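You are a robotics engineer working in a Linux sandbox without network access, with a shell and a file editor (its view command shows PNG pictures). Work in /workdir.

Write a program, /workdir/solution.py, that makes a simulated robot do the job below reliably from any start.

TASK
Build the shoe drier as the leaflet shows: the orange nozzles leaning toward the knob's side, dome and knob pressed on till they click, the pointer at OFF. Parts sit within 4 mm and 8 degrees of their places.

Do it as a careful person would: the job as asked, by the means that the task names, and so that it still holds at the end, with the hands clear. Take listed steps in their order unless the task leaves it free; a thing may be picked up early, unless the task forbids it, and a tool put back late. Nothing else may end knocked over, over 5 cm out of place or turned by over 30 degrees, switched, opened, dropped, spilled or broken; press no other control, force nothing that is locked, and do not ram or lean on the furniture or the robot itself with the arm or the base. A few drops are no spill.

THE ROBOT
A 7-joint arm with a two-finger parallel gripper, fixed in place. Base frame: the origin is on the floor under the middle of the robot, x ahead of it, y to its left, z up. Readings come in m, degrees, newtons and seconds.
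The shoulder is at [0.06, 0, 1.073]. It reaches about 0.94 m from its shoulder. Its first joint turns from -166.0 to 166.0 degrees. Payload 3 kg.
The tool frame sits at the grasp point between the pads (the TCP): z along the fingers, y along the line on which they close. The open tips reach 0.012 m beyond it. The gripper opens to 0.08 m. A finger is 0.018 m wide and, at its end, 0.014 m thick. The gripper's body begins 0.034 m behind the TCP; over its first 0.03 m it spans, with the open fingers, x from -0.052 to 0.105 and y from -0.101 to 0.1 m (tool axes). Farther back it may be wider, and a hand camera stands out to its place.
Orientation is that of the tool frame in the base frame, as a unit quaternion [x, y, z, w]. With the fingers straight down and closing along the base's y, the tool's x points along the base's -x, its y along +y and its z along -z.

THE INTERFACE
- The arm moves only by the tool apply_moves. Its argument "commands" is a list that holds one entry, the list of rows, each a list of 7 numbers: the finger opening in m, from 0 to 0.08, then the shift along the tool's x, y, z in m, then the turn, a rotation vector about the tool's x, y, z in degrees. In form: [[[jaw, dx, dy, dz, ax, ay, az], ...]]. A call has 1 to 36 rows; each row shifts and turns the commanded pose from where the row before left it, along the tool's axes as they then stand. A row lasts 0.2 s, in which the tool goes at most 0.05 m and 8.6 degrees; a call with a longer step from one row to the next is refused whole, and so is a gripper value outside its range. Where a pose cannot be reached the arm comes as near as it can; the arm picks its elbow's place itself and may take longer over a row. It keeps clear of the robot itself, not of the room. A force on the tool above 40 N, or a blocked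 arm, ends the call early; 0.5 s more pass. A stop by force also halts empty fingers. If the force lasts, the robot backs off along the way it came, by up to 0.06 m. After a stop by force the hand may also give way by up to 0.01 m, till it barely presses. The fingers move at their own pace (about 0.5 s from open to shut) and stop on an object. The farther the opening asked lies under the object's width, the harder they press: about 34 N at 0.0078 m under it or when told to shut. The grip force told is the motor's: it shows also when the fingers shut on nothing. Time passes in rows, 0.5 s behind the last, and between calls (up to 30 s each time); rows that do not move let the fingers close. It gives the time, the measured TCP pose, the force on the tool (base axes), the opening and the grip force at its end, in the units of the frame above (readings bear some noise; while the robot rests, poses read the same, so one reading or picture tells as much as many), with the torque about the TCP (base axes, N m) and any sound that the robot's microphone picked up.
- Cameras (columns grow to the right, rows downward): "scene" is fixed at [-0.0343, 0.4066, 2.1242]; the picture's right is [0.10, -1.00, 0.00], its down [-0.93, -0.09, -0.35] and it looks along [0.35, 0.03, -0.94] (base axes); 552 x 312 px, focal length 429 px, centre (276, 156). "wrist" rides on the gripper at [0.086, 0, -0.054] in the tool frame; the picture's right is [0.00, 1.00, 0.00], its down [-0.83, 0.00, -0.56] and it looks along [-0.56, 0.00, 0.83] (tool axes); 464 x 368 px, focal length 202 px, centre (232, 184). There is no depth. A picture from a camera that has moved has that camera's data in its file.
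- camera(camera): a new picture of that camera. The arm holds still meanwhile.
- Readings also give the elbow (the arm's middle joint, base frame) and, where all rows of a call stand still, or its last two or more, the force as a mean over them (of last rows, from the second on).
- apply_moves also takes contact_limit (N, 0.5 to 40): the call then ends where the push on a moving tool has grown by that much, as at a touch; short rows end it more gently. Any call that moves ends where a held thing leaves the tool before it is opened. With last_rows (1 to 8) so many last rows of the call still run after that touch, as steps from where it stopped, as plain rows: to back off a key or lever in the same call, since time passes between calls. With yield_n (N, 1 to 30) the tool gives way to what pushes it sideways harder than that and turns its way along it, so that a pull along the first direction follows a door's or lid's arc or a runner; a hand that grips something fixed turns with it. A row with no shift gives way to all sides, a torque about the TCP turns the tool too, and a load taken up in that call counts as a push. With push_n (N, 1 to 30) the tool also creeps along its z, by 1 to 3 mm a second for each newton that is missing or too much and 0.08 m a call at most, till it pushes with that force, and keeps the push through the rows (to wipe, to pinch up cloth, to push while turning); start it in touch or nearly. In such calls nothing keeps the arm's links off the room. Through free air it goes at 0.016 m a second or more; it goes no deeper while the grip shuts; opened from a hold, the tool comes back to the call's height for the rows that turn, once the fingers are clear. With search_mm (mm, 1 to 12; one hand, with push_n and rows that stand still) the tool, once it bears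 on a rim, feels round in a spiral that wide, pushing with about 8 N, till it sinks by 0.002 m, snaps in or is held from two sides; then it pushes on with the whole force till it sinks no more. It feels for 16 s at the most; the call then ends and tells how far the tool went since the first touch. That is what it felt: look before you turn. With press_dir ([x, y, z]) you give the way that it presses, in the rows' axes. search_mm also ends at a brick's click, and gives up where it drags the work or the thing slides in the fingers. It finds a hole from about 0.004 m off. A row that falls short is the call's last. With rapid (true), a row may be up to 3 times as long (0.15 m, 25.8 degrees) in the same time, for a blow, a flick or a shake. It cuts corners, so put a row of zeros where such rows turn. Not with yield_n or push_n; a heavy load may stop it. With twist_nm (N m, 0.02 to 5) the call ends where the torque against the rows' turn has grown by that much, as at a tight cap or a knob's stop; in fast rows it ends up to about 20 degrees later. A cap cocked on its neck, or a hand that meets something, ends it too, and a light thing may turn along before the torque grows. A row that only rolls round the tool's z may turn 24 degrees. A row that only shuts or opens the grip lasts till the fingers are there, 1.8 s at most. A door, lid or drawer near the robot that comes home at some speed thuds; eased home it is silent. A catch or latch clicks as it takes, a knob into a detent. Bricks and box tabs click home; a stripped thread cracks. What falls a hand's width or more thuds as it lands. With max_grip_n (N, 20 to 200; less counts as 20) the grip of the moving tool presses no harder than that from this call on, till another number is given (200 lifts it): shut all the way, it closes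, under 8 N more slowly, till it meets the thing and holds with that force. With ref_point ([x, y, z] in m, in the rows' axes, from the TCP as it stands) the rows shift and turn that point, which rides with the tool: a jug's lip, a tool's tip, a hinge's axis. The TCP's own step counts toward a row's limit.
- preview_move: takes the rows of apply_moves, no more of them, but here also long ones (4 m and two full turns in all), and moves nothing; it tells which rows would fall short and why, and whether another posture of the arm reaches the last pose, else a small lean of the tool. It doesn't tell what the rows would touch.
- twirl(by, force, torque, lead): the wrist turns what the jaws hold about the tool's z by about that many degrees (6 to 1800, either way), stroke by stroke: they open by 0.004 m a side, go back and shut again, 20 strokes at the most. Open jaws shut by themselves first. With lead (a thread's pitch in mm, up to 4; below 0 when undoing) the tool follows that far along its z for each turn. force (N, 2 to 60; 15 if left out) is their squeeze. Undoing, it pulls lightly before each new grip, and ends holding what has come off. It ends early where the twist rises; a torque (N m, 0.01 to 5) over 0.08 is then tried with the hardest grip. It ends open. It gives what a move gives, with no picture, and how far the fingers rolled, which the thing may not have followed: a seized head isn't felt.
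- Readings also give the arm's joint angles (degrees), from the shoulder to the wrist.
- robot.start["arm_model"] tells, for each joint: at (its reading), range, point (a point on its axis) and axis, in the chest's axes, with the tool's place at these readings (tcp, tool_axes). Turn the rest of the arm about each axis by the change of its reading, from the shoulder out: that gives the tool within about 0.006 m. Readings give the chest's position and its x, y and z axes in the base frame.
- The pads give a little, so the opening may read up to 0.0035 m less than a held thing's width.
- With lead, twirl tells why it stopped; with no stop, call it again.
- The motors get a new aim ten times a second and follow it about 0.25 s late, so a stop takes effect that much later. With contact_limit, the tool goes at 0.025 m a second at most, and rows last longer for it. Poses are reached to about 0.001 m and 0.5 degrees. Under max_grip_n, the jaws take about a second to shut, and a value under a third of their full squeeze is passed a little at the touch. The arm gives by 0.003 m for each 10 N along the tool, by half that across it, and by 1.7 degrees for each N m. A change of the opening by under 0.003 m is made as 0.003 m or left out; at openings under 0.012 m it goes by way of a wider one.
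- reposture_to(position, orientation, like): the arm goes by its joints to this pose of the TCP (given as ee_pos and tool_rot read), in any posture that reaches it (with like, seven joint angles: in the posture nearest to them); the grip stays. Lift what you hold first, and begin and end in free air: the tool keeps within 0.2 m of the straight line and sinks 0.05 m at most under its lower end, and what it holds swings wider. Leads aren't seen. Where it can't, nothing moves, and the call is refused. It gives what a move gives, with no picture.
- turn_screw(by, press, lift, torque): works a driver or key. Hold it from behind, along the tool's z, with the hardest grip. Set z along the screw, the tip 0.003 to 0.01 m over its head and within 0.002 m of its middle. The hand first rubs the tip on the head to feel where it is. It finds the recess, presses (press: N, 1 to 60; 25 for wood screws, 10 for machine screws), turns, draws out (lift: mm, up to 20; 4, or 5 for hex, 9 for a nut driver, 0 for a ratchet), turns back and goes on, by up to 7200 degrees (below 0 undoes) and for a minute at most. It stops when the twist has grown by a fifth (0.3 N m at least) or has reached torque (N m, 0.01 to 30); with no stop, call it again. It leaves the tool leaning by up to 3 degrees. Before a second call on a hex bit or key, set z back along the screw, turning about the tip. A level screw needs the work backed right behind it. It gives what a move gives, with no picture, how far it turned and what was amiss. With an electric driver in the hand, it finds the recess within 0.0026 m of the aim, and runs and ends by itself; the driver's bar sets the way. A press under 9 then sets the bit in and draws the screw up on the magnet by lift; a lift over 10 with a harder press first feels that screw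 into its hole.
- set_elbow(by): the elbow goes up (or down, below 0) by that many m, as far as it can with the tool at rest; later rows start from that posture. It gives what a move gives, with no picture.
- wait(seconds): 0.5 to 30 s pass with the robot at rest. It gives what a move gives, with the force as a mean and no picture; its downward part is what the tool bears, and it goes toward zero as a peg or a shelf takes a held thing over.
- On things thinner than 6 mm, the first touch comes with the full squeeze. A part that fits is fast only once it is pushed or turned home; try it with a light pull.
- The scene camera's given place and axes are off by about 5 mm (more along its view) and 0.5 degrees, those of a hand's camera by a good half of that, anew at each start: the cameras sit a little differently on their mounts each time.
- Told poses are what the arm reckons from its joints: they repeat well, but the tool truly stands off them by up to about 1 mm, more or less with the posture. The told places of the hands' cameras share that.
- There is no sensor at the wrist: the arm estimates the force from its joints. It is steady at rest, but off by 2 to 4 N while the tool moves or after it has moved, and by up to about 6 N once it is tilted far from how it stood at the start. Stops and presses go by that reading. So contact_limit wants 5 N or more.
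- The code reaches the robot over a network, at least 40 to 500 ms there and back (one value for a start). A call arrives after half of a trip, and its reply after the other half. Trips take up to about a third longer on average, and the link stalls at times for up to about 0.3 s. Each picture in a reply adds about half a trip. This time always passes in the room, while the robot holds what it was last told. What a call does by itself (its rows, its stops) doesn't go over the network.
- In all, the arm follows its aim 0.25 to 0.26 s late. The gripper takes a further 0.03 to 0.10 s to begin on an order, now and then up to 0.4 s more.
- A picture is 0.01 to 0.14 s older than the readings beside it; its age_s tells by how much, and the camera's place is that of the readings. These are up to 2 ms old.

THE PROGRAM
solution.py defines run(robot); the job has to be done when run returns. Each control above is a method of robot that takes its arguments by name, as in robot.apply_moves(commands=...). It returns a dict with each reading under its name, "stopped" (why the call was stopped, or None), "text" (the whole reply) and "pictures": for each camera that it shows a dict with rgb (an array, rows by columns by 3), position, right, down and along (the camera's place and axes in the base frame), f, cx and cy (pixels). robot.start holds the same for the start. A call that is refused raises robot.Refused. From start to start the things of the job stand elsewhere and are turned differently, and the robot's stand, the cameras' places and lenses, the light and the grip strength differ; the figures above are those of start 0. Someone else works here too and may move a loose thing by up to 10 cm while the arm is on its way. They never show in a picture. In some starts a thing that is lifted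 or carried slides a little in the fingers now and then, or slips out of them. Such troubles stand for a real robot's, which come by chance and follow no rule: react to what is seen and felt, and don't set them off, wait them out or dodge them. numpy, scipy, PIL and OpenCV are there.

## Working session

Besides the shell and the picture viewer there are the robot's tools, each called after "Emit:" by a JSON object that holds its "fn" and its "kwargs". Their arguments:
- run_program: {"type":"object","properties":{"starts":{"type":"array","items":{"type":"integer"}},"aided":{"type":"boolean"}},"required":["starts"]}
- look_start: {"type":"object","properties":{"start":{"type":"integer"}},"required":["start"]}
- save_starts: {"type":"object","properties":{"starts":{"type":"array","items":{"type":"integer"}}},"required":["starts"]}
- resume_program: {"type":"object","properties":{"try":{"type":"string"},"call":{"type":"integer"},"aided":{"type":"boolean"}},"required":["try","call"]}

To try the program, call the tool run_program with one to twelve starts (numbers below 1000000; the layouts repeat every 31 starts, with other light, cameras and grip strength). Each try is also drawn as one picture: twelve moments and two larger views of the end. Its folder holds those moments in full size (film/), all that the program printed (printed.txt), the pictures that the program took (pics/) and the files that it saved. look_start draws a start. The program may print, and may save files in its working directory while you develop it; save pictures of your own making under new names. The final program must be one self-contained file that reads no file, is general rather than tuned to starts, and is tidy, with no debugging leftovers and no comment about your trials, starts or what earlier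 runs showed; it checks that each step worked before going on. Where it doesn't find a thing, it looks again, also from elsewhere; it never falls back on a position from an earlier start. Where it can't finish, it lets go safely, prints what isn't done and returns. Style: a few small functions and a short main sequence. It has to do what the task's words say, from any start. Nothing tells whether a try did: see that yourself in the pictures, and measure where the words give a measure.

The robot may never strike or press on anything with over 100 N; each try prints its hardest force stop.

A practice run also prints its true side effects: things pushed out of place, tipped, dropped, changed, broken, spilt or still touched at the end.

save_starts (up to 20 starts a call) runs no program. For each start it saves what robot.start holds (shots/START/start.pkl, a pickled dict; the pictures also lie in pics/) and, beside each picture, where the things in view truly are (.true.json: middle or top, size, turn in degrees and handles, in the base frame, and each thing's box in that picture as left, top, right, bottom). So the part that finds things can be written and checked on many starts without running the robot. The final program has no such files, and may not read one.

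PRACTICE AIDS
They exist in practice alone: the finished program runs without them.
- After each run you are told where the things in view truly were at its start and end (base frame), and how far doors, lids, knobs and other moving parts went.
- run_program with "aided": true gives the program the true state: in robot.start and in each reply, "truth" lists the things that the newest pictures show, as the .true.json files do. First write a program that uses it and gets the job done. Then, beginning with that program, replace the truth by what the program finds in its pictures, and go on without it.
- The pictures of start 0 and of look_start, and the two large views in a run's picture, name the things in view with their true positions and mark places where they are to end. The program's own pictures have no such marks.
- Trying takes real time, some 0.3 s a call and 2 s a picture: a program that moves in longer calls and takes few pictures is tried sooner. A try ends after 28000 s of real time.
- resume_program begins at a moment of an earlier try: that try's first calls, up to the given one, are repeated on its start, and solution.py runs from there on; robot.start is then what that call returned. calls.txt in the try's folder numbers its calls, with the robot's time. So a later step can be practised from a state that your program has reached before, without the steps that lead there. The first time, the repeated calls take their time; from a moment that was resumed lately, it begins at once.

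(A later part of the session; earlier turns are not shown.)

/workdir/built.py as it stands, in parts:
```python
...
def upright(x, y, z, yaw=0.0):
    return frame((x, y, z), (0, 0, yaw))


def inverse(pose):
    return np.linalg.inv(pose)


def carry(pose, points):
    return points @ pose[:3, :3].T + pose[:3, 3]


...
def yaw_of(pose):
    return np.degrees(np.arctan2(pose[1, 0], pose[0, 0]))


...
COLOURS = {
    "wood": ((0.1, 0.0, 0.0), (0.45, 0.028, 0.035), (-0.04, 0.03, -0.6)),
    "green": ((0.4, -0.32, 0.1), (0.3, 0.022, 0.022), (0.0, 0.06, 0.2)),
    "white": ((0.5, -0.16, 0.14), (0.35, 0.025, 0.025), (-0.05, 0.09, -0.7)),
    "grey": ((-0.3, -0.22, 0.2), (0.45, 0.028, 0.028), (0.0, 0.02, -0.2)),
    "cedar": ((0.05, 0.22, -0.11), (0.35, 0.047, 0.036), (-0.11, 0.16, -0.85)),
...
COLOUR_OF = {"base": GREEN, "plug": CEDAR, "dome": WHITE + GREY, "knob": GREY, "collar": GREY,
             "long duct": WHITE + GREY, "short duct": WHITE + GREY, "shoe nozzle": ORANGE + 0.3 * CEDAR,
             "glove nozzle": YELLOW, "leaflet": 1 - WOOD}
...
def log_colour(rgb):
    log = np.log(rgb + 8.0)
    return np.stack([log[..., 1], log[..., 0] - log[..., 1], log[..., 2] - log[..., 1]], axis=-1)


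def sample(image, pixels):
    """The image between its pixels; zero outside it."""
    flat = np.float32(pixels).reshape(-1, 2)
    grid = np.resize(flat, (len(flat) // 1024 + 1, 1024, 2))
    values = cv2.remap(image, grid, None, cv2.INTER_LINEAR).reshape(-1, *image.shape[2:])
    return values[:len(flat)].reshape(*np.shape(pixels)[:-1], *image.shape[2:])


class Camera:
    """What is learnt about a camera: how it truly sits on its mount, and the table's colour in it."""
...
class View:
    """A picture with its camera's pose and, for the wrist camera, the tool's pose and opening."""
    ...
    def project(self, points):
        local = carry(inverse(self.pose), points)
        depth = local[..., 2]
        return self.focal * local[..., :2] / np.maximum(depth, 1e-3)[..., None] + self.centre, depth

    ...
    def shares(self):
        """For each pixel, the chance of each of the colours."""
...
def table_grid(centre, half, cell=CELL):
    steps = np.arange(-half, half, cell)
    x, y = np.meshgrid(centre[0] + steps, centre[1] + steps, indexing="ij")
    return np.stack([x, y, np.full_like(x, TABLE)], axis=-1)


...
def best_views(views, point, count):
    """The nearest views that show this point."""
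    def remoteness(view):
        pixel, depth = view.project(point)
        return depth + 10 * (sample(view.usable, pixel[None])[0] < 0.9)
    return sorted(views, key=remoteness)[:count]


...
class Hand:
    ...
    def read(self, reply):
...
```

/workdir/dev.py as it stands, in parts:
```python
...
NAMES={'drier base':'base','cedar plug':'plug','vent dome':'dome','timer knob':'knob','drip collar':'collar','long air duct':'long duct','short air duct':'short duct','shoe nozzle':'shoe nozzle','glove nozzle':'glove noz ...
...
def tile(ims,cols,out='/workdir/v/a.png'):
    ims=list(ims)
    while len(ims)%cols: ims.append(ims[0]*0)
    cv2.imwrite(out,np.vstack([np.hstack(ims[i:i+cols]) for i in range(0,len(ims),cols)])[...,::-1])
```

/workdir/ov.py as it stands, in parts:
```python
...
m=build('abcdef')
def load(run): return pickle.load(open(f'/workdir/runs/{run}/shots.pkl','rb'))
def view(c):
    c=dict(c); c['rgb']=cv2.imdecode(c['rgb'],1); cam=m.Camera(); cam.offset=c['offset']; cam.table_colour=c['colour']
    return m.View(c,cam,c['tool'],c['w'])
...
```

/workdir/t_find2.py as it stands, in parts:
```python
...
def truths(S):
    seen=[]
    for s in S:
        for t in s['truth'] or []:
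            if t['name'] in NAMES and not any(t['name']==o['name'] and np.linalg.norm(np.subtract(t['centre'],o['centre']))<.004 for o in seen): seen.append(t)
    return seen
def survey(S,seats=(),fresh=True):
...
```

```bash
cd /workdir && export OMP_NUM_THREADS=1 OPENBLAS_NUM_THREADS=1 && cat > t_knob3.py <<'E'
from ov import *
def pointed(pose, view, half=0.0035,r0=0.0025,r1=0.011,z=0.0204,n=3):
    across, along = np.linspace(-half, half, 41), np.linspace(r0, r1, 18)
    strip = np.array([[(x, y, z) for x in across] for y in along])
    bar = pose
    for _ in range(n):
        light = m.sample(view.rgb, view.project(m.carry(bar, strip))[0]).mean(axis=-1)
        low, high = np.percentile(light, [20, 85], axis=1, keepdims=True)
        white = np.clip((light - low) / (high - low + 1e-6), 0.3, 0.7) - 0.3 + 1e-6
        slope, shift = np.polyfit(along, white @ across / white.sum(axis=1), 1)
        bar = bar @ m.upright(shift, 0, 0, -np.degrees(slope))
    return pose @ m.upright(0,0,0,m.yaw_of(m.inverse(pose) @ bar)), np.median(high/low)
w=lambda a:(a+180)%360-180
F=[f for f in pickle.load(open('knobfit.pkl','rb')) if f[4]>.45]
V=[view(f[2]) for f in F]
for kw in [{},dict(half=.003),dict(half=.0045),dict(r1=.010),dict(r0=.002,r1=.0115),dict(r0=.003),dict(n=2)]:
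  for off in (0,15,-15):
    R=[pointed(f[5]@m.upright(0,0,0,off),v,**kw) for f,v in zip(F,V)]
    e=np.array([w(m.yaw_of(r[0])-f[3]['yaw']) for r,f in zip(R,F)])
    print(kw,off,len(e),e.mean().round(2),e.std().round(2),abs(e).max().round(1),'min contrast %.2f'%min(r[1] for r in R),[(f[0],f[1],float(round(x,1))) for f,x in zip(F,e) if abs(x)>2.5][:4])
E
python t_knob3.py
```

```text
{} 0 138 -0.13 0.94 4.5 min contrast 1.70 [('030_start98', 22, -2.8), ('030_start98', 23, -4.5)]
{} 15 138 -0.13 0.92 4.4 min contrast 1.69 [('030_start98', 22, -2.8), ('030_start98', 23, -4.4)]
{} -15 138 -0.14 0.96 4.7 min contrast 1.70 [('030_start98', 22, -2.8), ('030_start98', 23, -4.7)]
{'half': 0.003} 0 138 -0.13 0.97 4.8 min contrast 1.54 [('030_start98', 22, -3.1), ('030_start98', 23, -4.8), ('040_start127', 22, 2.6)]
{'half': 0.003} 15 138 -0.13 0.96 4.8 min contrast 1.54 [('030_start98', 22, -3.1), ('030_start98', 23, -4.8), ('040_start127', 22, 2.6)]
{'half': 0.003} -15 138 -0.14 0.98 5.0 min contrast 1.54 [('030_start98', 22, -3.1), ('030_start98', 23, -5.0)]
{'half': 0.0045} 0 138 -0.18 0.98 4.5 min contrast 1.71 [('030_start107', 21, -4.5), ('030_start98', 22, -2.6), ('030_start98', 23, -4.3)]
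{'half': 0.0045} 15 138 -0.16 0.95 4.2 min contrast 1.71 [('030_start107', 21, -4.1), ('030_start98', 22, -2.6), ('030_start98', 23, -4.2)]
{'half': 0.0045} -15 138 -0.18 0.99 4.7 min contrast 1.71 [('030_start107', 21, -4.7), ('030_start98', 22, -2.5), ('030_start98', 23, -4.3)]
{'r1': 0.01} 0 138 -0.21 1.02 4.6 min contrast 1.70 [('025_start93', 21, -2.8), ('025_start93', 22, -4.6), ('025_start95', 21, -2.6), ('030_start114', 23, 2.7)]
{'r1': 0.01} 15 138 -0.2 1.01 4.3 min contrast 1.70 [('025_start93', 21, -2.6), ('025_start93', 22, -4.1), ('025_start95', 21, -2.6), ('030_start114', 23, 2.6)]
{'r1': 0.01} -15 138 -0.22 1.04 4.7 min contrast 1.70 [('025_start93', 21, -2.8), ('025_start93', 22, -4.7), ('025_start95', 21, -2.5), ('030_start114', 23, 2.7)]
{'r0': 0.002, 'r1': 0.0115} 0 138 -0.12 0.87 3.9 min contrast 1.68 [('030_start98', 22, -2.7), ('030_start98', 23, -3.9)]
{'r0': 0.002, 'r1': 0.0115} 15 138 -0.12 0.86 4.0 min contrast 1.68 [('030_start98', 22, -2.7), ('030_start98', 23, -4.0)]
{'r0': 0.002, 'r1': 0.0115} -15 138 -0.13 0.89 4.0 min contrast 1.69 [('030_start107', 21, -3.1), ('030_start98', 22, -2.6), ('030_start98', 23, -4.0)]
{'r0': 0.003} 0 138 -0.16 1.01 5.1 min contrast 1.70 [('025_start98', 22, -2.5), ('030_start98', 22, -2.9), ('030_start98', 23, -5.1), ('040_start127', 22, 2.6)]
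{'r0': 0.003} 15 138 -0.15 1.0 5.1 min contrast 1.70 [('025_start98', 22, -2.6), ('030_start98', 22, -2.8), ('030_start98', 23, -5.1), ('040_start127', 22, 2.6)]
{'r0': 0.003} -15 138 -0.17 1.03 5.3 min contrast 1.70 [('025_start98', 22, -2.6), ('030_start98', 22, -2.8), ('030_start98', 23, -5.3), ('040_start127', 22, 2.5)]
{'n': 2} 0 138 -0.13 0.93 4.5 min contrast 1.71 [('030_start98', 22, -2.8), ('030_start98', 23, -4.5)]
{'n': 2} 15 138 -0.14 0.93 4.7 min contrast 1.70 [('030_start98', 22, -2.9), ('030_start98', 23, -4.7)]
{'n': 2} -15 138 -0.12 0.94 4.3 min contrast 1.69 [('030_start98', 22, -2.7), ('030_start98', 23, -4.3), ('040_start127', 22, 2.5)]
```

```bash
cd /workdir && export OMP_NUM_THREADS=1 OPENBLAS_NUM_THREADS=1 && for f in runs/0[2-4]*/log.txt; do awk '/> approach knob/{k=1} k&&/= approach/{print $7; k=0}' $f; done | sort -n | uniq -c | tr '\n' ' '; python ov.py 040_start149 0,1,2,3,4,5,6,7,8 1.3 3
```

```text
      1 -26       1 -25       1 -13       1 -9       1 -5       1 -4     110 -0     144 0       9 4      11 5      20 9       1 13       2 14       1 15       5 18       2 21       4 23       2 27       8 30       2 31       1 32       2 33       1 35       5 36       2 40 
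```

View /workdir/v/a.png

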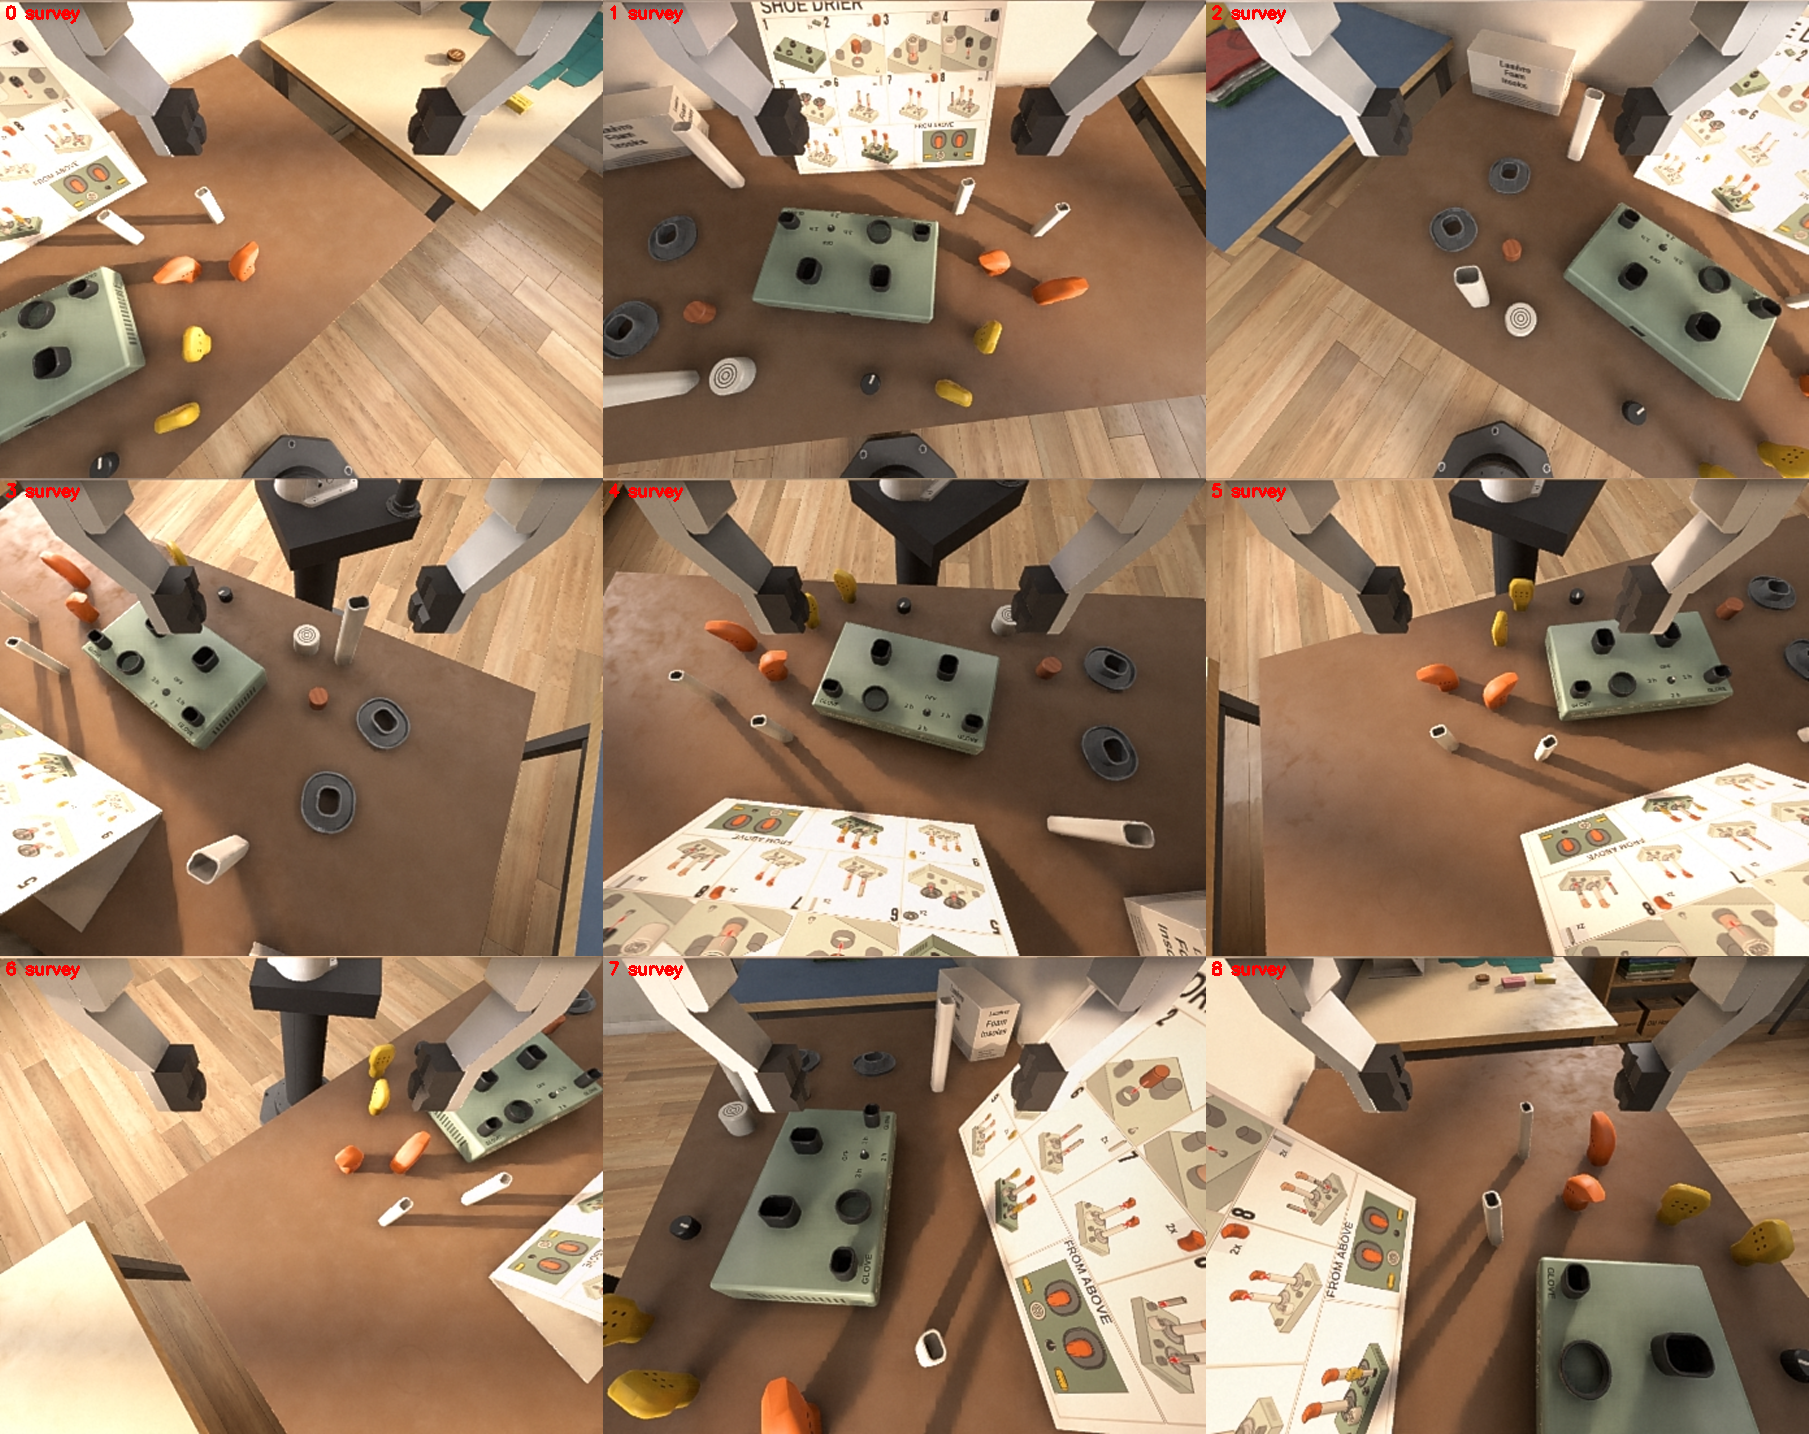

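```bash
cd /workdir && export OMP_NUM_THREADS=1 OPENBLAS_NUM_THREADS=1 && cat t_find2.py | head -30; cat dev.py; python - <<'E'
from t_find2 import *
from ov import *
S=load('040_start149')[:9]
job,V,tr=survey(S,[],fresh=True)
print(job.hand.camera.table_colour, load('040_start149')[25]['colour'])
pal=np.float32([(120,80,40),(0,200,0),(255,255,255),(90,90,160),(255,0,255),(255,120,0),(255,255,0)])
tile([np.ascontiguousarray((v.shares@pal).astype(np.uint8)[::-1,::-1]) for v in [V[i] for i in (0,1,2,3,4,7)]],3)
for t in tr:
    if t['name'] in('vent dome','long air duct','short air duct'):
        print(t['name'],t['centre'])
        for i in (1,2,3,7):
            v=V[i]; p=v.project(np.array(t['centre']))[0]
            if m.sample(v.usable,p[None])[0]>.9: print('  ',i,np.round(m.log_colour(m.sample(v.rgb,p[None])[0])-v.camera.table_colour,2),np.round(m.sample(v.shares,p[None])[0],2))
for P in [(0.3,0.5,.74),(0.2,0.42,.74),(.6,.1,.74),(.5,.7,.74)]:
    print(P,[np.round(m.log_colour(m.sample(v.rgb,v.project(np.array([P]))[0])[0])-v.camera.table_colour,2).tolist() for v in V if m.sample(v.usable,v.project(np.array([P]))[0])[0]>.9][:4])
E
```

```text
"""t_find2.py RUN[:first] ... : the survey's finder on saved shots"""
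from ov import *
import time
def truths(S):
    seen=[]
    for s in S:
        for t in s['truth'] or []:
            if t['name'] in NAMES and not any(t['name']==o['name'] and np.linalg.norm(np.subtract(t['centre'],o['centre']))<.004 for o in seen): seen.append(t)
    return seen
def survey(S,seats=(),fresh=True):
    cam=m.Camera(); V=[]
    for c in S:
        c=dict(c)
        if c['rgb'].ndim<3: c['rgb']=cv2.imdecode(c['rgb'],1)
        V.append(m.View(c,cam,c['tool'],c['w']))
    if not fresh: cam.offset=S[-1]['offset']
    tr=truths(S); place=np.array([t for t in tr if t['name']=='drier base'][0]['centre'])
    job=m.Job.__new__(m.Job); job.things=m.assembly(m.frame(place-(0,0,.039)),seats)
    def look(place):
        cam.table_colour=m.table_colour(V,m.table_grid(place,.3,.01)); return V
    job.look_around=look; job.area=None; job.survey(); return job,V,tr
def one(arg):
    run,_,first=arg.partition(':'); S=load(run); S=S[int(first):][:9] if first else S[-9:]
    t0=time.time(); job,V,tr=survey(S); out=[f'{arg} t{time.time()-t0:.0f}']; left=list(job.things)
    for t in tr:
        k=NAMES[t['name']]; c=[x for x in left if x.kind==k]
        b=min(c,key=lambda x:np.linalg.norm(x.middle-t['centre']),default=None)
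        d=np.linalg.norm(b.middle-t['centre']) if b else 9
        if d<.03:
            left.remove(b); tilt=np.degrees(np.arccos(np.clip(b.pose[2,2],-1,1)))
import pickle,glob,re,numpy as np,cv2,json,sys
NAMES={'drier base':'base','cedar plug':'plug','vent dome':'dome','timer knob':'knob','drip collar':'collar','long air duct':'long duct','short air duct':'short duct','shoe nozzle':'shoe nozzle','glove nozzle':'glove nozzle','shoe drier leaflet':'leaflet'}
import types
def build(parts=None):
    src=''.join(open(f).read() for f in sorted(glob.glob('/workdir/src/[a-z]_*.py')) if parts is None or f.split('/')[-1][0] in parts)
    open('/workdir/built.py','w').write(src)
    m=types.ModuleType('built'); sys.modules['built']=m; exec(compile(src,'/workdir/built.py','exec'),m.__dict__); return m
def surveys():
    d={int(re.findall(r'start(\d+)',f)[0]):f for f in glob.glob('/workdir/runs/01[12]_start*/shots.pkl')}
    return dict(sorted(d.items(),key=lambda kv:kv[0]%31))
def true_things(m,shots):
    out=[]
    for s in shots:
        for t in s['truth'] or []:
            if t['name'] not in NAMES: continue
            k=NAMES[t['name']]; T=m.upright(*t['centre'][:2],t['foot_top_z'][0],t['yaw'])
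            if k=='shoe nozzle': T=T@m.frame((0,.012,0))
            if not any(o.kind==k and np.linalg.norm(o.pose[:2,3]-T[:2,3])<.01 for o in out): out.append(m.Thing(k,T))
    return out
def tile(ims,cols,out='/workdir/v/a.png'):
    ims=list(ims)
    while len(ims)%cols: ims.append(ims[0]*0)
    cv2.imwrite(out,np.vstack([np.hstack(ims[i:i+cols]) for i in range(0,len(ims),cols)])[...,::-1])Traceback (most recent call last):
  File "<stdin>", line 5, in <module>
AttributeError: 'Job' object has no attribute 'hand'
```

View /workdir/v/a.png

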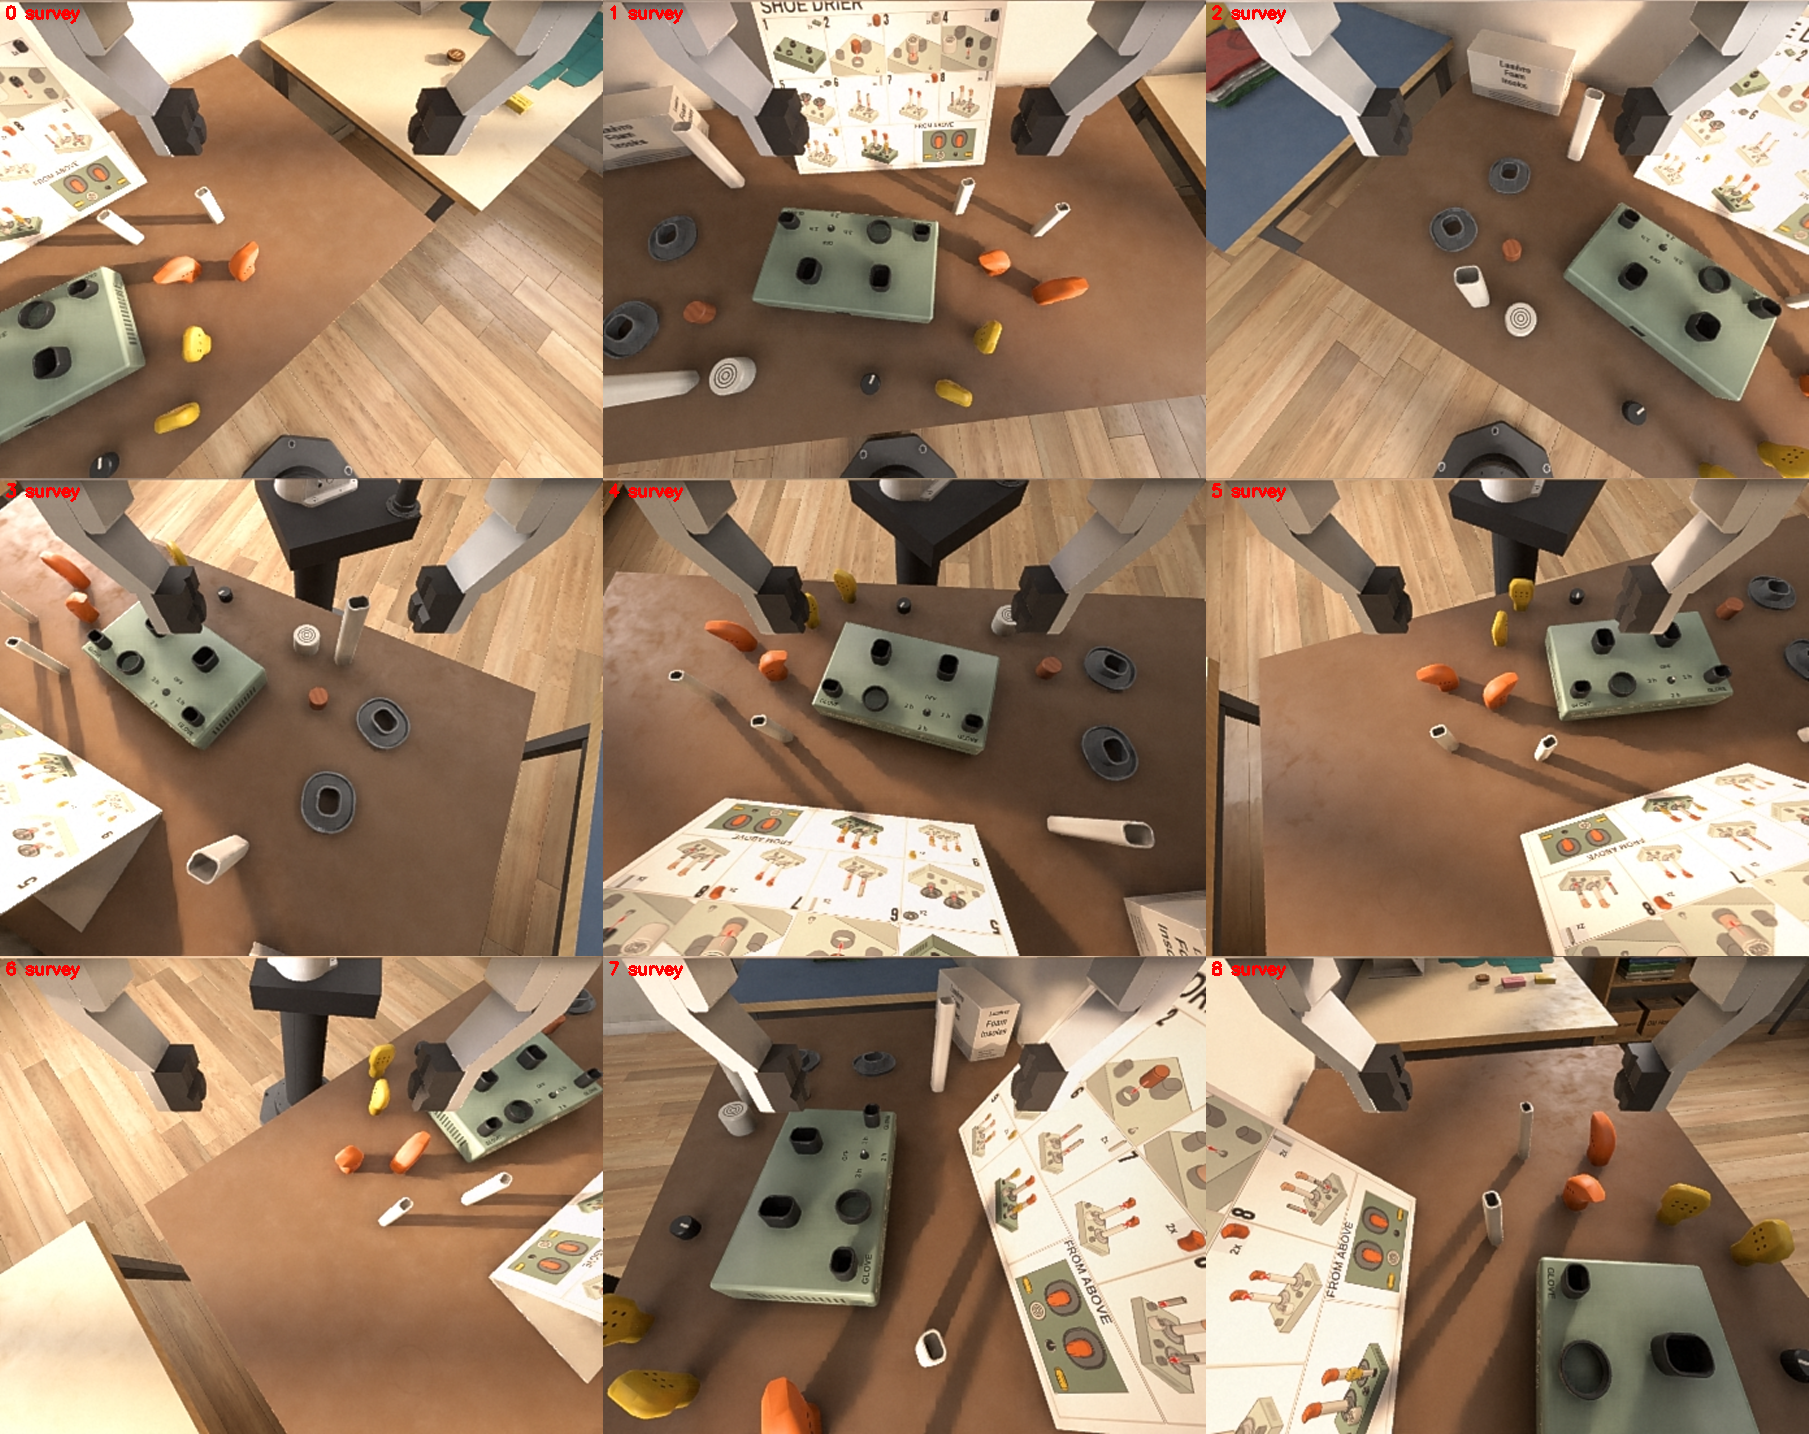

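```bash
cd /workdir && export OMP_NUM_THREADS=1 OPENBLAS_NUM_THREADS=1 && cat > t_sh.py <<'E'
from t_find2 import *
from ov import *
S=load(sys.argv[1])[int(sys.argv[2]):][:9]
job,V,tr=survey(S,[],fresh=True)
print(V[0].camera.table_colour, [t.kind for t in job.things])
pal=np.float32([(120,80,40),(0,200,0),(255,255,255),(90,90,160),(255,0,255),(255,120,0),(255,255,0)])
tile([np.ascontiguousarray((v.shares@pal).astype(np.uint8)[::-1,::-1]) for v in [V[i] for i in (0,1,2,3,4,7)]],3)
for t in tr:
    if t['name'] in('vent dome','long air duct'):
        print(t['name'],t['centre'])
        for i in (1,2,3,7):
            v=V[i]; p=v.project(np.array(t['centre']))[0]
            if m.sample(v.usable,p[None])[0]>.9: print('  ',i,np.round(m.log_colour(m.sample(v.rgb,p[None])[0])-v.camera.table_colour,2),np.round(m.sample(v.shares,p[None])[0],2))
for P in [(0.3,0.5,.74),(0.2,0.42,.74),(.6,.1,.74),(.5,.7,.74)]:
    print(P,[np.round(np.float64(m.log_colour(m.sample(v.rgb,v.project(np.array([P]))[0])[0])-v.camera.table_colour),2).tolist() for v in V if m.sample(v.usable,v.project(np.array([P]))[0])[0]>.9][:4])
E
python t_sh.py 040_start149 0
```

```text
[ 4.4848766  0.3177142 -0.3025174] ['base', 'leaflet', 'shoe nozzle', 'shoe nozzle', 'glove nozzle', 'glove nozzle', 'plug', 'long duct', 'long duct', 'collar', 'collar', 'short duct', 'short duct', 'dome', 'knob']
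long air duct [0.444, 0.809, 0.82]
   1 [ 0.93 -0.21  0.18] [0.   0.   0.95 0.04 0.   0.   0.  ]
   2 [ 0.93 -0.2   0.17] [0.   0.   0.96 0.04 0.   0.   0.  ]
   3 [ 0.93 -0.2   0.18] [0.   0.   0.97 0.03 0.   0.   0.  ]
   7 [ 0.87 -0.19  0.16] [0.   0.   0.98 0.01 0.   0.   0.  ]
long air duct [0.154, 0.542, 0.82]
   1 [ 0.82 -0.25  0.22] [0.   0.03 0.42 0.53 0.   0.   0.  ]
   2 [ 0.97 -0.25  0.23] [0.   0.04 0.56 0.39 0.   0.   0.  ]
   3 [ 0.29 -0.14  0.11] [0. 0. 1. 0. 0. 0. 0.]
vent dome [0.213, 0.487, 0.758]
   1 [ 0.24 -0.2   0.18] [0.   0.   0.22 0.78 0.   0.   0.  ]
   2 [ 0.85 -0.25  0.21] [0.   0.03 0.5  0.46 0.   0.   0.  ]
   3 [ 0.81 -0.24  0.22] [0.   0.02 0.51 0.47 0.   0.   0.  ]
   7 [ 0.5  -0.24  0.2 ] [0.   0.01 0.14 0.84 0.   0.   0.  ]
(0.3, 0.5, 0.74) [[-0.17, -0.07, 0.04], [-0.02, -0.07, 0.05], [0.08, -0.08, 0.08], [0.49, -0.32, 0.18]]
(0.2, 0.42, 0.74) [[-0.01, -0.05, 0.06], [0.15, -0.06, 0.05], [0.26, -0.07, 0.08], [-0.03, -0.07, 0.1]]
(0.6, 0.1, 0.74) [[0.37, 0.03, -0.03], [0.27, 0.0, 0.01], [0.31, 0.0, 0.01], [0.47, 0.02, -0.02]]
(0.5, 0.7, 0.74) [[-0.14, 0.01, -0.0], [0.02, 0.0, -0.01], [0.14, -0.03, 0.03], [-0.17, 0.0, 0.01]]
```

```bash
cd /workdir && export OMP_NUM_THREADS=1 OPENBLAS_NUM_THREADS=1 && python - <<'E'
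from t_find2 import *
from ov import *
A=load('040_start149'); print([ (i,np.round(A[i]['colour'],3).tolist()) for i in range(9,len(A)) if A[i-1]['colour'] is None or (A[i]['colour']!=A[i-1]['colour']).any()])
col=A[9]['colour']; m.table_colour=lambda *a: col
job,V,tr=survey(A[:9],[],fresh=True)
print([t.kind for t in job.things])
pal=np.float32([(120,80,40),(0,200,0),(255,255,255),(90,90,160),(255,0,255),(255,120,0),(255,255,0)])
tile([np.ascontiguousarray((v.shares@pal).astype(np.uint8)[::-1,::-1]) for v in [V[i] for i in (0,1,2,3,4,7)]],3)
E
```

```text
[(9, [4.639999866485596, 0.3370000123977661, -0.3330000042915344]), (23, [4.440999984741211, 0.27799999713897705, -0.26899999380111694]), (44, [4.464000225067139, 0.3059999942779541, -0.2879999876022339])]
['base', 'leaflet', 'shoe nozzle', 'shoe nozzle', 'glove nozzle', 'glove nozzle', 'plug', 'long duct', 'collar', 'collar', 'short duct', 'short duct', 'knob']
```

View /workdir/v/a.png

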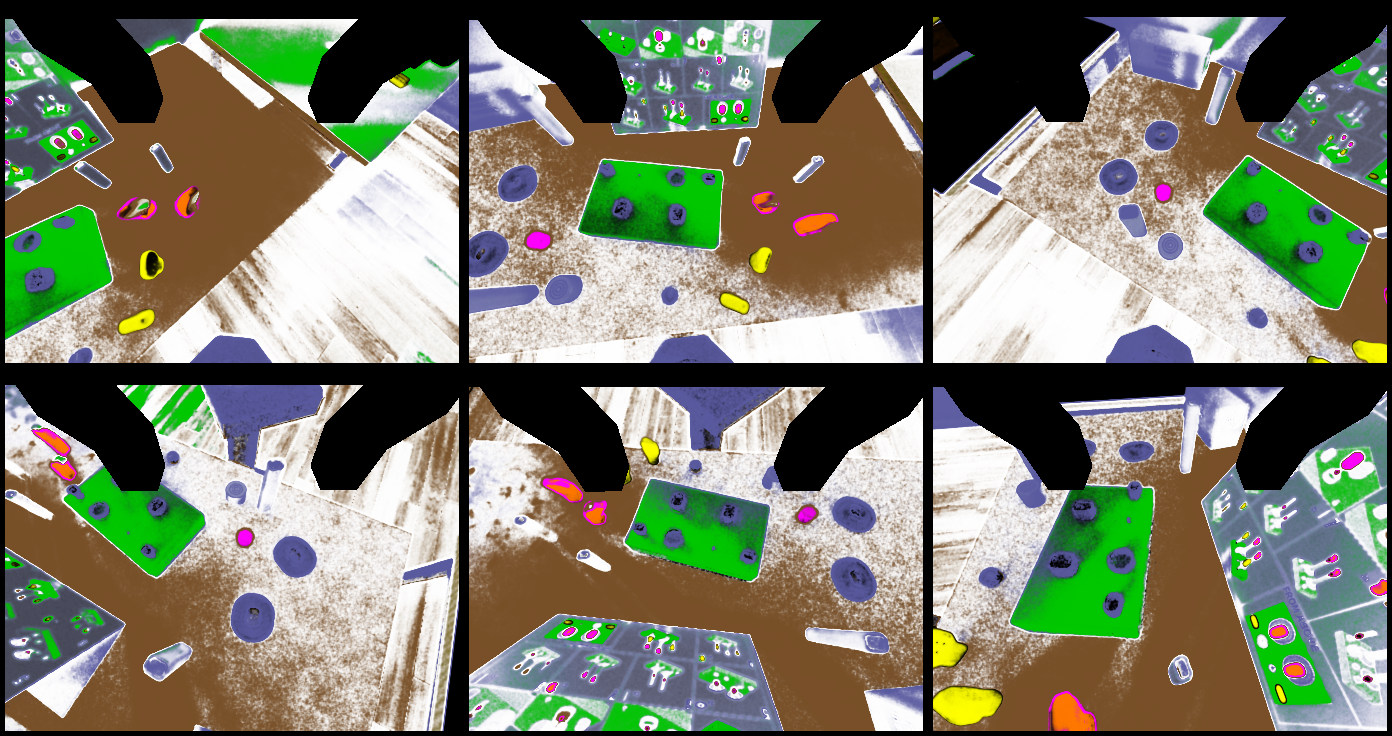

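```bash
cd /workdir && export OMP_NUM_THREADS=1 OPENBLAS_NUM_THREADS=1 && cat > t_tc.py <<'E'
from t_find2 import *
from scipy import ndimage
def samples(views, points):
    seen = []
    for view in views:
        pixels = view.project(points)[0]
        seen.append(m.log_colour(m.sample(cv2.GaussianBlur(view.rgb,(0,0),.6), pixels)[m.sample(view.usable, pixels) > 0.9]))
    return np.vstack(seen)
def data(f):
    S=pickle.load(open(f,'rb'))[:9]
    if len(S)<9 or not all(c['name'].startswith('survey') for c in S): return
    tr=truths(S)
    if not tr: return
    cam=m.Camera(); V=[]
    for c in S:
        c=dict(c); c['rgb']=cv2.imdecode(c['rgb'],1); V.append(m.View(c,cam,c['tool'],c['w']))
    place=np.array([t for t in tr if t['name']=='drier base'][0]['centre'])
    raw=[]
    for d in ((0,0,0),(.04,-.04,0),(-.04,.04,0)):
        seen=[]
        for view in V:
            pixels = view.project(m.table_grid(place+d,.3,.01))[0]
            seen.append(m.log_colour(m.sample(view.rgb, pixels)[m.sample(view.usable, pixels) > 0.9]))
        raw.append(np.vstack(seen))
    # wood around each part: median over views of ring points
    ring=[]; own=[]
    for t in tr:
        k=NAMES[t['name']]
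        if k in('base','leaflet'): continue
        P=np.array([np.r_[np.array(t['centre'][:2])+.055*np.array([np.cos(a),np.sin(a)]),.74] for a in np.arange(0,6.28,.2)])
        ring.append(np.median(samples(V,P),axis=0))
        own.append((k,samples(m.best_views(V,np.array(t['centre']),5),np.array(t['centre'])+np.random.normal(0,.002,(10,3))+((0.02,0,-.007) if k=='collar' else (0,0,0)))))
    return f.split('/')[1],raw,np.array(ring),own
if __name__=='__main__':
    D=[d for d in map(data,sorted(glob.glob('runs/0[1-4]*/shots.pkl'))) if d]
    D=list({d[0].split('_')[1]:d for d in D}.values()); print(len(D)); pickle.dump(D,open('tc.pkl','wb'))
E
python t_tc.py; cat > t_tc2.py <<'E'
from ov import *
D=pickle.load(open('tc.pkl','rb'))
def shares(seen):
    odds=[]
    for mean, spread, slope in m.COLOURS.values():
        light, red, blue = np.moveaxis(seen - mean, -1, 0)
        red = red - slope[0] * light; blue = blue - slope[1] * light - slope[2] * red
        distance = (light / spread[0]) ** 2 + (red / spread[1]) ** 2 + (blue / spread[2]) ** 2
        odds.append((1 + distance / 6) ** -4.5 / np.prod(spread))
    return np.stack(odds,-1)/(sum(odds)+1)[...,None]
def old(seen):
    colour = np.median(seen[seen[:, 1] >= np.percentile(seen[:, 1], 65)], axis=0)
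    for _ in range(5): colour = np.median(seen[np.linalg.norm((seen - colour) * (0.2, 1, 1), axis=1) < 0.1], axis=0)
    return colour
def mk(r,w,f):
    def g(seen):
        colour = np.median(seen[seen[:, 1] >= np.percentile(seen[:, 1], 65)], axis=0)
        for _ in range(5): colour = f(seen[np.linalg.norm((seen - colour) * (w, 1, 1), axis=1) < r])
        return colour
    return g
mid=lambda p:(lambda s:np.percentile(s,[p,100-p],axis=0).mean(axis=0))
mean=lambda s:s.mean(axis=0)
for name,g in [('old',old),('mean.1',mk(.1,.2,mean)),('mean.12',mk(.12,.1,mean)),('mid15 .1',mk(.1,.2,mid(15))),('mid15 .12',mk(.12,.2,mid(15))),('mid15 .12 .1',mk(.12,.1,mid(15))),('mid20 .14',mk(.14,.15,mid(20))),('mid10 .12',mk(.12,.15,mid(10)))]:
    W=[];O=[];dc=[]
    for run,raw,ring,own in D:
        for s in raw:
            c=g(s); W.append((shares(ring-c)[:,0].min(),run)); O.append((min((shares(x-c)@m.COLOUR_OF[k]).mean() for k,x in own if k!='collar'),run)); dc.append(c-old(s))
    w=np.array([x[0] for x in W]); o=np.array([x[0] for x in O])
    print(name,'wood',np.round(np.percentile(w,[0,1,3,10,50]),2),'own',np.round(np.percentile(o,[0,1,3,10,50]),2),'shift',np.round(np.mean(dc,0),3),np.round(np.abs(dc).max(0),3),[x[1] for x in sorted(W)[:5]])
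E
python t_tc2.py
```

```text
70
old wood [0.   0.   0.   0.05 0.97] own [0.25 0.27 0.32 0.5  0.78] shift [0. 0. 0.] [0. 0. 0.] ['039_start5', '039_start5', '039_start5', '037_start94', '037_start94']
mean.1 wood [0.   0.   0.   0.07 0.98] own [0.26 0.28 0.32 0.5  0.78] shift [-0.001 -0.002  0.002] [0.17  0.008 0.012] ['039_start5', '039_start5', '039_start5', '037_start94', '037_start94']
mean.12 wood [0.   0.   0.   0.11 0.98] own [0.27 0.28 0.33 0.51 0.78] shift [ 0.027 -0.006  0.003] [0.168 0.029 0.03 ] ['039_start5', '039_start5', '039_start5', '037_start94', '037_start94']
mid15 .1 wood [0.   0.   0.   0.08 0.98] own [0.27 0.28 0.31 0.51 0.77] shift [ 0.003 -0.003  0.003] [0.225 0.014 0.014] ['037_start94', '039_start5', '037_start94', '039_start5', '039_start5']
mid15 .12 wood [0.   0.   0.   0.1  0.98] own [0.27 0.28 0.32 0.51 0.77] shift [ 0.011 -0.004  0.004] [0.237 0.03  0.03 ] ['039_start5', '037_start94', '037_start94', '039_start5', '037_start94']
mid15 .12 .1 wood [0.   0.   0.   0.12 0.98] own [0.28 0.29 0.33 0.51 0.77] shift [ 0.026 -0.007  0.003] [0.241 0.034 0.032] ['039_start5', '039_start5', '037_start94', '037_start94', '039_start5']
mid20 .14 wood [0.   0.   0.   0.12 0.98] own [0.27 0.28 0.33 0.5  0.78] shift [ 0.024 -0.006  0.003] [0.236 0.033 0.032] ['039_start5', '039_start5', '039_start5', '037_start94', '037_start94']
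mid10 .12 wood [0.   0.   0.   0.13 0.99] own [0.28 0.29 0.33 0.51 0.77] shift [ 0.047 -0.008  0.005] [0.242 0.033 0.031] ['039_start5', '037_start94', '037_start94', '037_start94', '039_start5']
```

```bash
cd /workdir && export OMP_NUM_THREADS=1 OPENBLAS_NUM_THREADS=1 && python - <<'E'
src=open('t_tc2.py').read().split("for name,g in")[0]; exec(src)
for name,g in [('old',old),('mean.1',mk(.1,.2,mean)),('mean.12',mk(.12,.1,mean)),('mid15 .12',mk(.12,.2,mid(15))),('mid15 .12 .1',mk(.12,.1,mid(15))),('mid20 .14',mk(.14,.15,mid(20))),('mid10 .12',mk(.12,.15,mid(10))),('mid10 .14',mk(.14,.15,mid(10)))]:
    W=[];O=[]
    for run,raw,ring,own in D:
        for s in raw:
            c=g(s); W.append((round(float(np.sort(shares(ring-c)[:,0])[2]),2),run[4:])); O.append((round(float(np.mean([(shares(x-c)@m.COLOUR_OF[k]).mean() for k,x in own if k=='plug'] or [1])),2),run[4:]))
    best={}
    for x,r in sorted(W,reverse=True): best[r]=x
    print(name,'wood',np.round(np.percentile([x[0] for x in W],[1,3,10,50]),2),sorted((x,r) for r,x in best.items())[:7],'plug',np.round(np.percentile([x[0] for x in O],[0,3,10,50]),2))
E
```

```text
old wood [0.02 0.83 0.98 0.99] [(0.0, 'start94'), (0.19, 'start149'), (0.8, 'start127'), (0.92, 'start99'), (0.93, 'start12'), (0.95, 'start124'), (0.97, 'start1')] plug [0.31 0.66 0.92 0.99]
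mean.1 wood [0.03 0.89 0.98 1.  ] [(0.0, 'start94'), (0.29, 'start149'), (0.87, 'start124'), (0.88, 'start127'), (0.92, 'start99'), (0.94, 'start12'), (0.97, 'start1')] plug [0.32 0.76 0.93 0.99]
mean.12 wood [0.07 0.93 0.99 1.  ] [(0.0, 'start94'), (0.83, 'start149'), (0.93, 'start124'), (0.93, 'start127'), (0.93, 'start99'), (0.97, 'start12'), (0.98, 'start107')] plug [0.33 0.76 0.93 0.99]
mid15 .12 wood [0.08 0.93 0.98 1.  ] [(0.0, 'start94'), (0.85, 'start149'), (0.92, 'start124'), (0.92, 'start99'), (0.94, 'start127'), (0.96, 'start12'), (0.98, 'start1')] plug [0.32 0.78 0.93 0.99]
mid15 .12 .1 wood [0.08 0.93 0.99 1.  ] [(0.0, 'start94'), (0.88, 'start149'), (0.93, 'start124'), (0.93, 'start99'), (0.95, 'start127'), (0.97, 'start12'), (0.99, 'start1')] plug [0.33 0.78 0.93 0.99]
mid20 .14 wood [0.08 0.93 0.99 1.  ] [(0.0, 'start94'), (0.88, 'start149'), (0.92, 'start124'), (0.93, 'start99'), (0.94, 'start127'), (0.97, 'start12'), (0.98, 'start107')] plug [0.33 0.78 0.93 0.99]
mid10 .12 wood [0.08 0.93 0.99 1.  ] [(0.0, 'start94'), (0.88, 'start149'), (0.93, 'start99'), (0.94, 'start124'), (0.96, 'start127'), (0.97, 'start12'), (0.99, 'start1')] plug [0.32 0.77 0.92 0.99]
mid10 .14 wood [0.08 0.94 0.99 1.  ] [(0.0, 'start94'), (0.9, 'start149'), (0.94, 'start99'), (0.95, 'start124'), (0.97, 'start127'), (0.98, 'start12'), (0.99, 'start1')] plug [0.33 0.76 0.92 0.99]
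```

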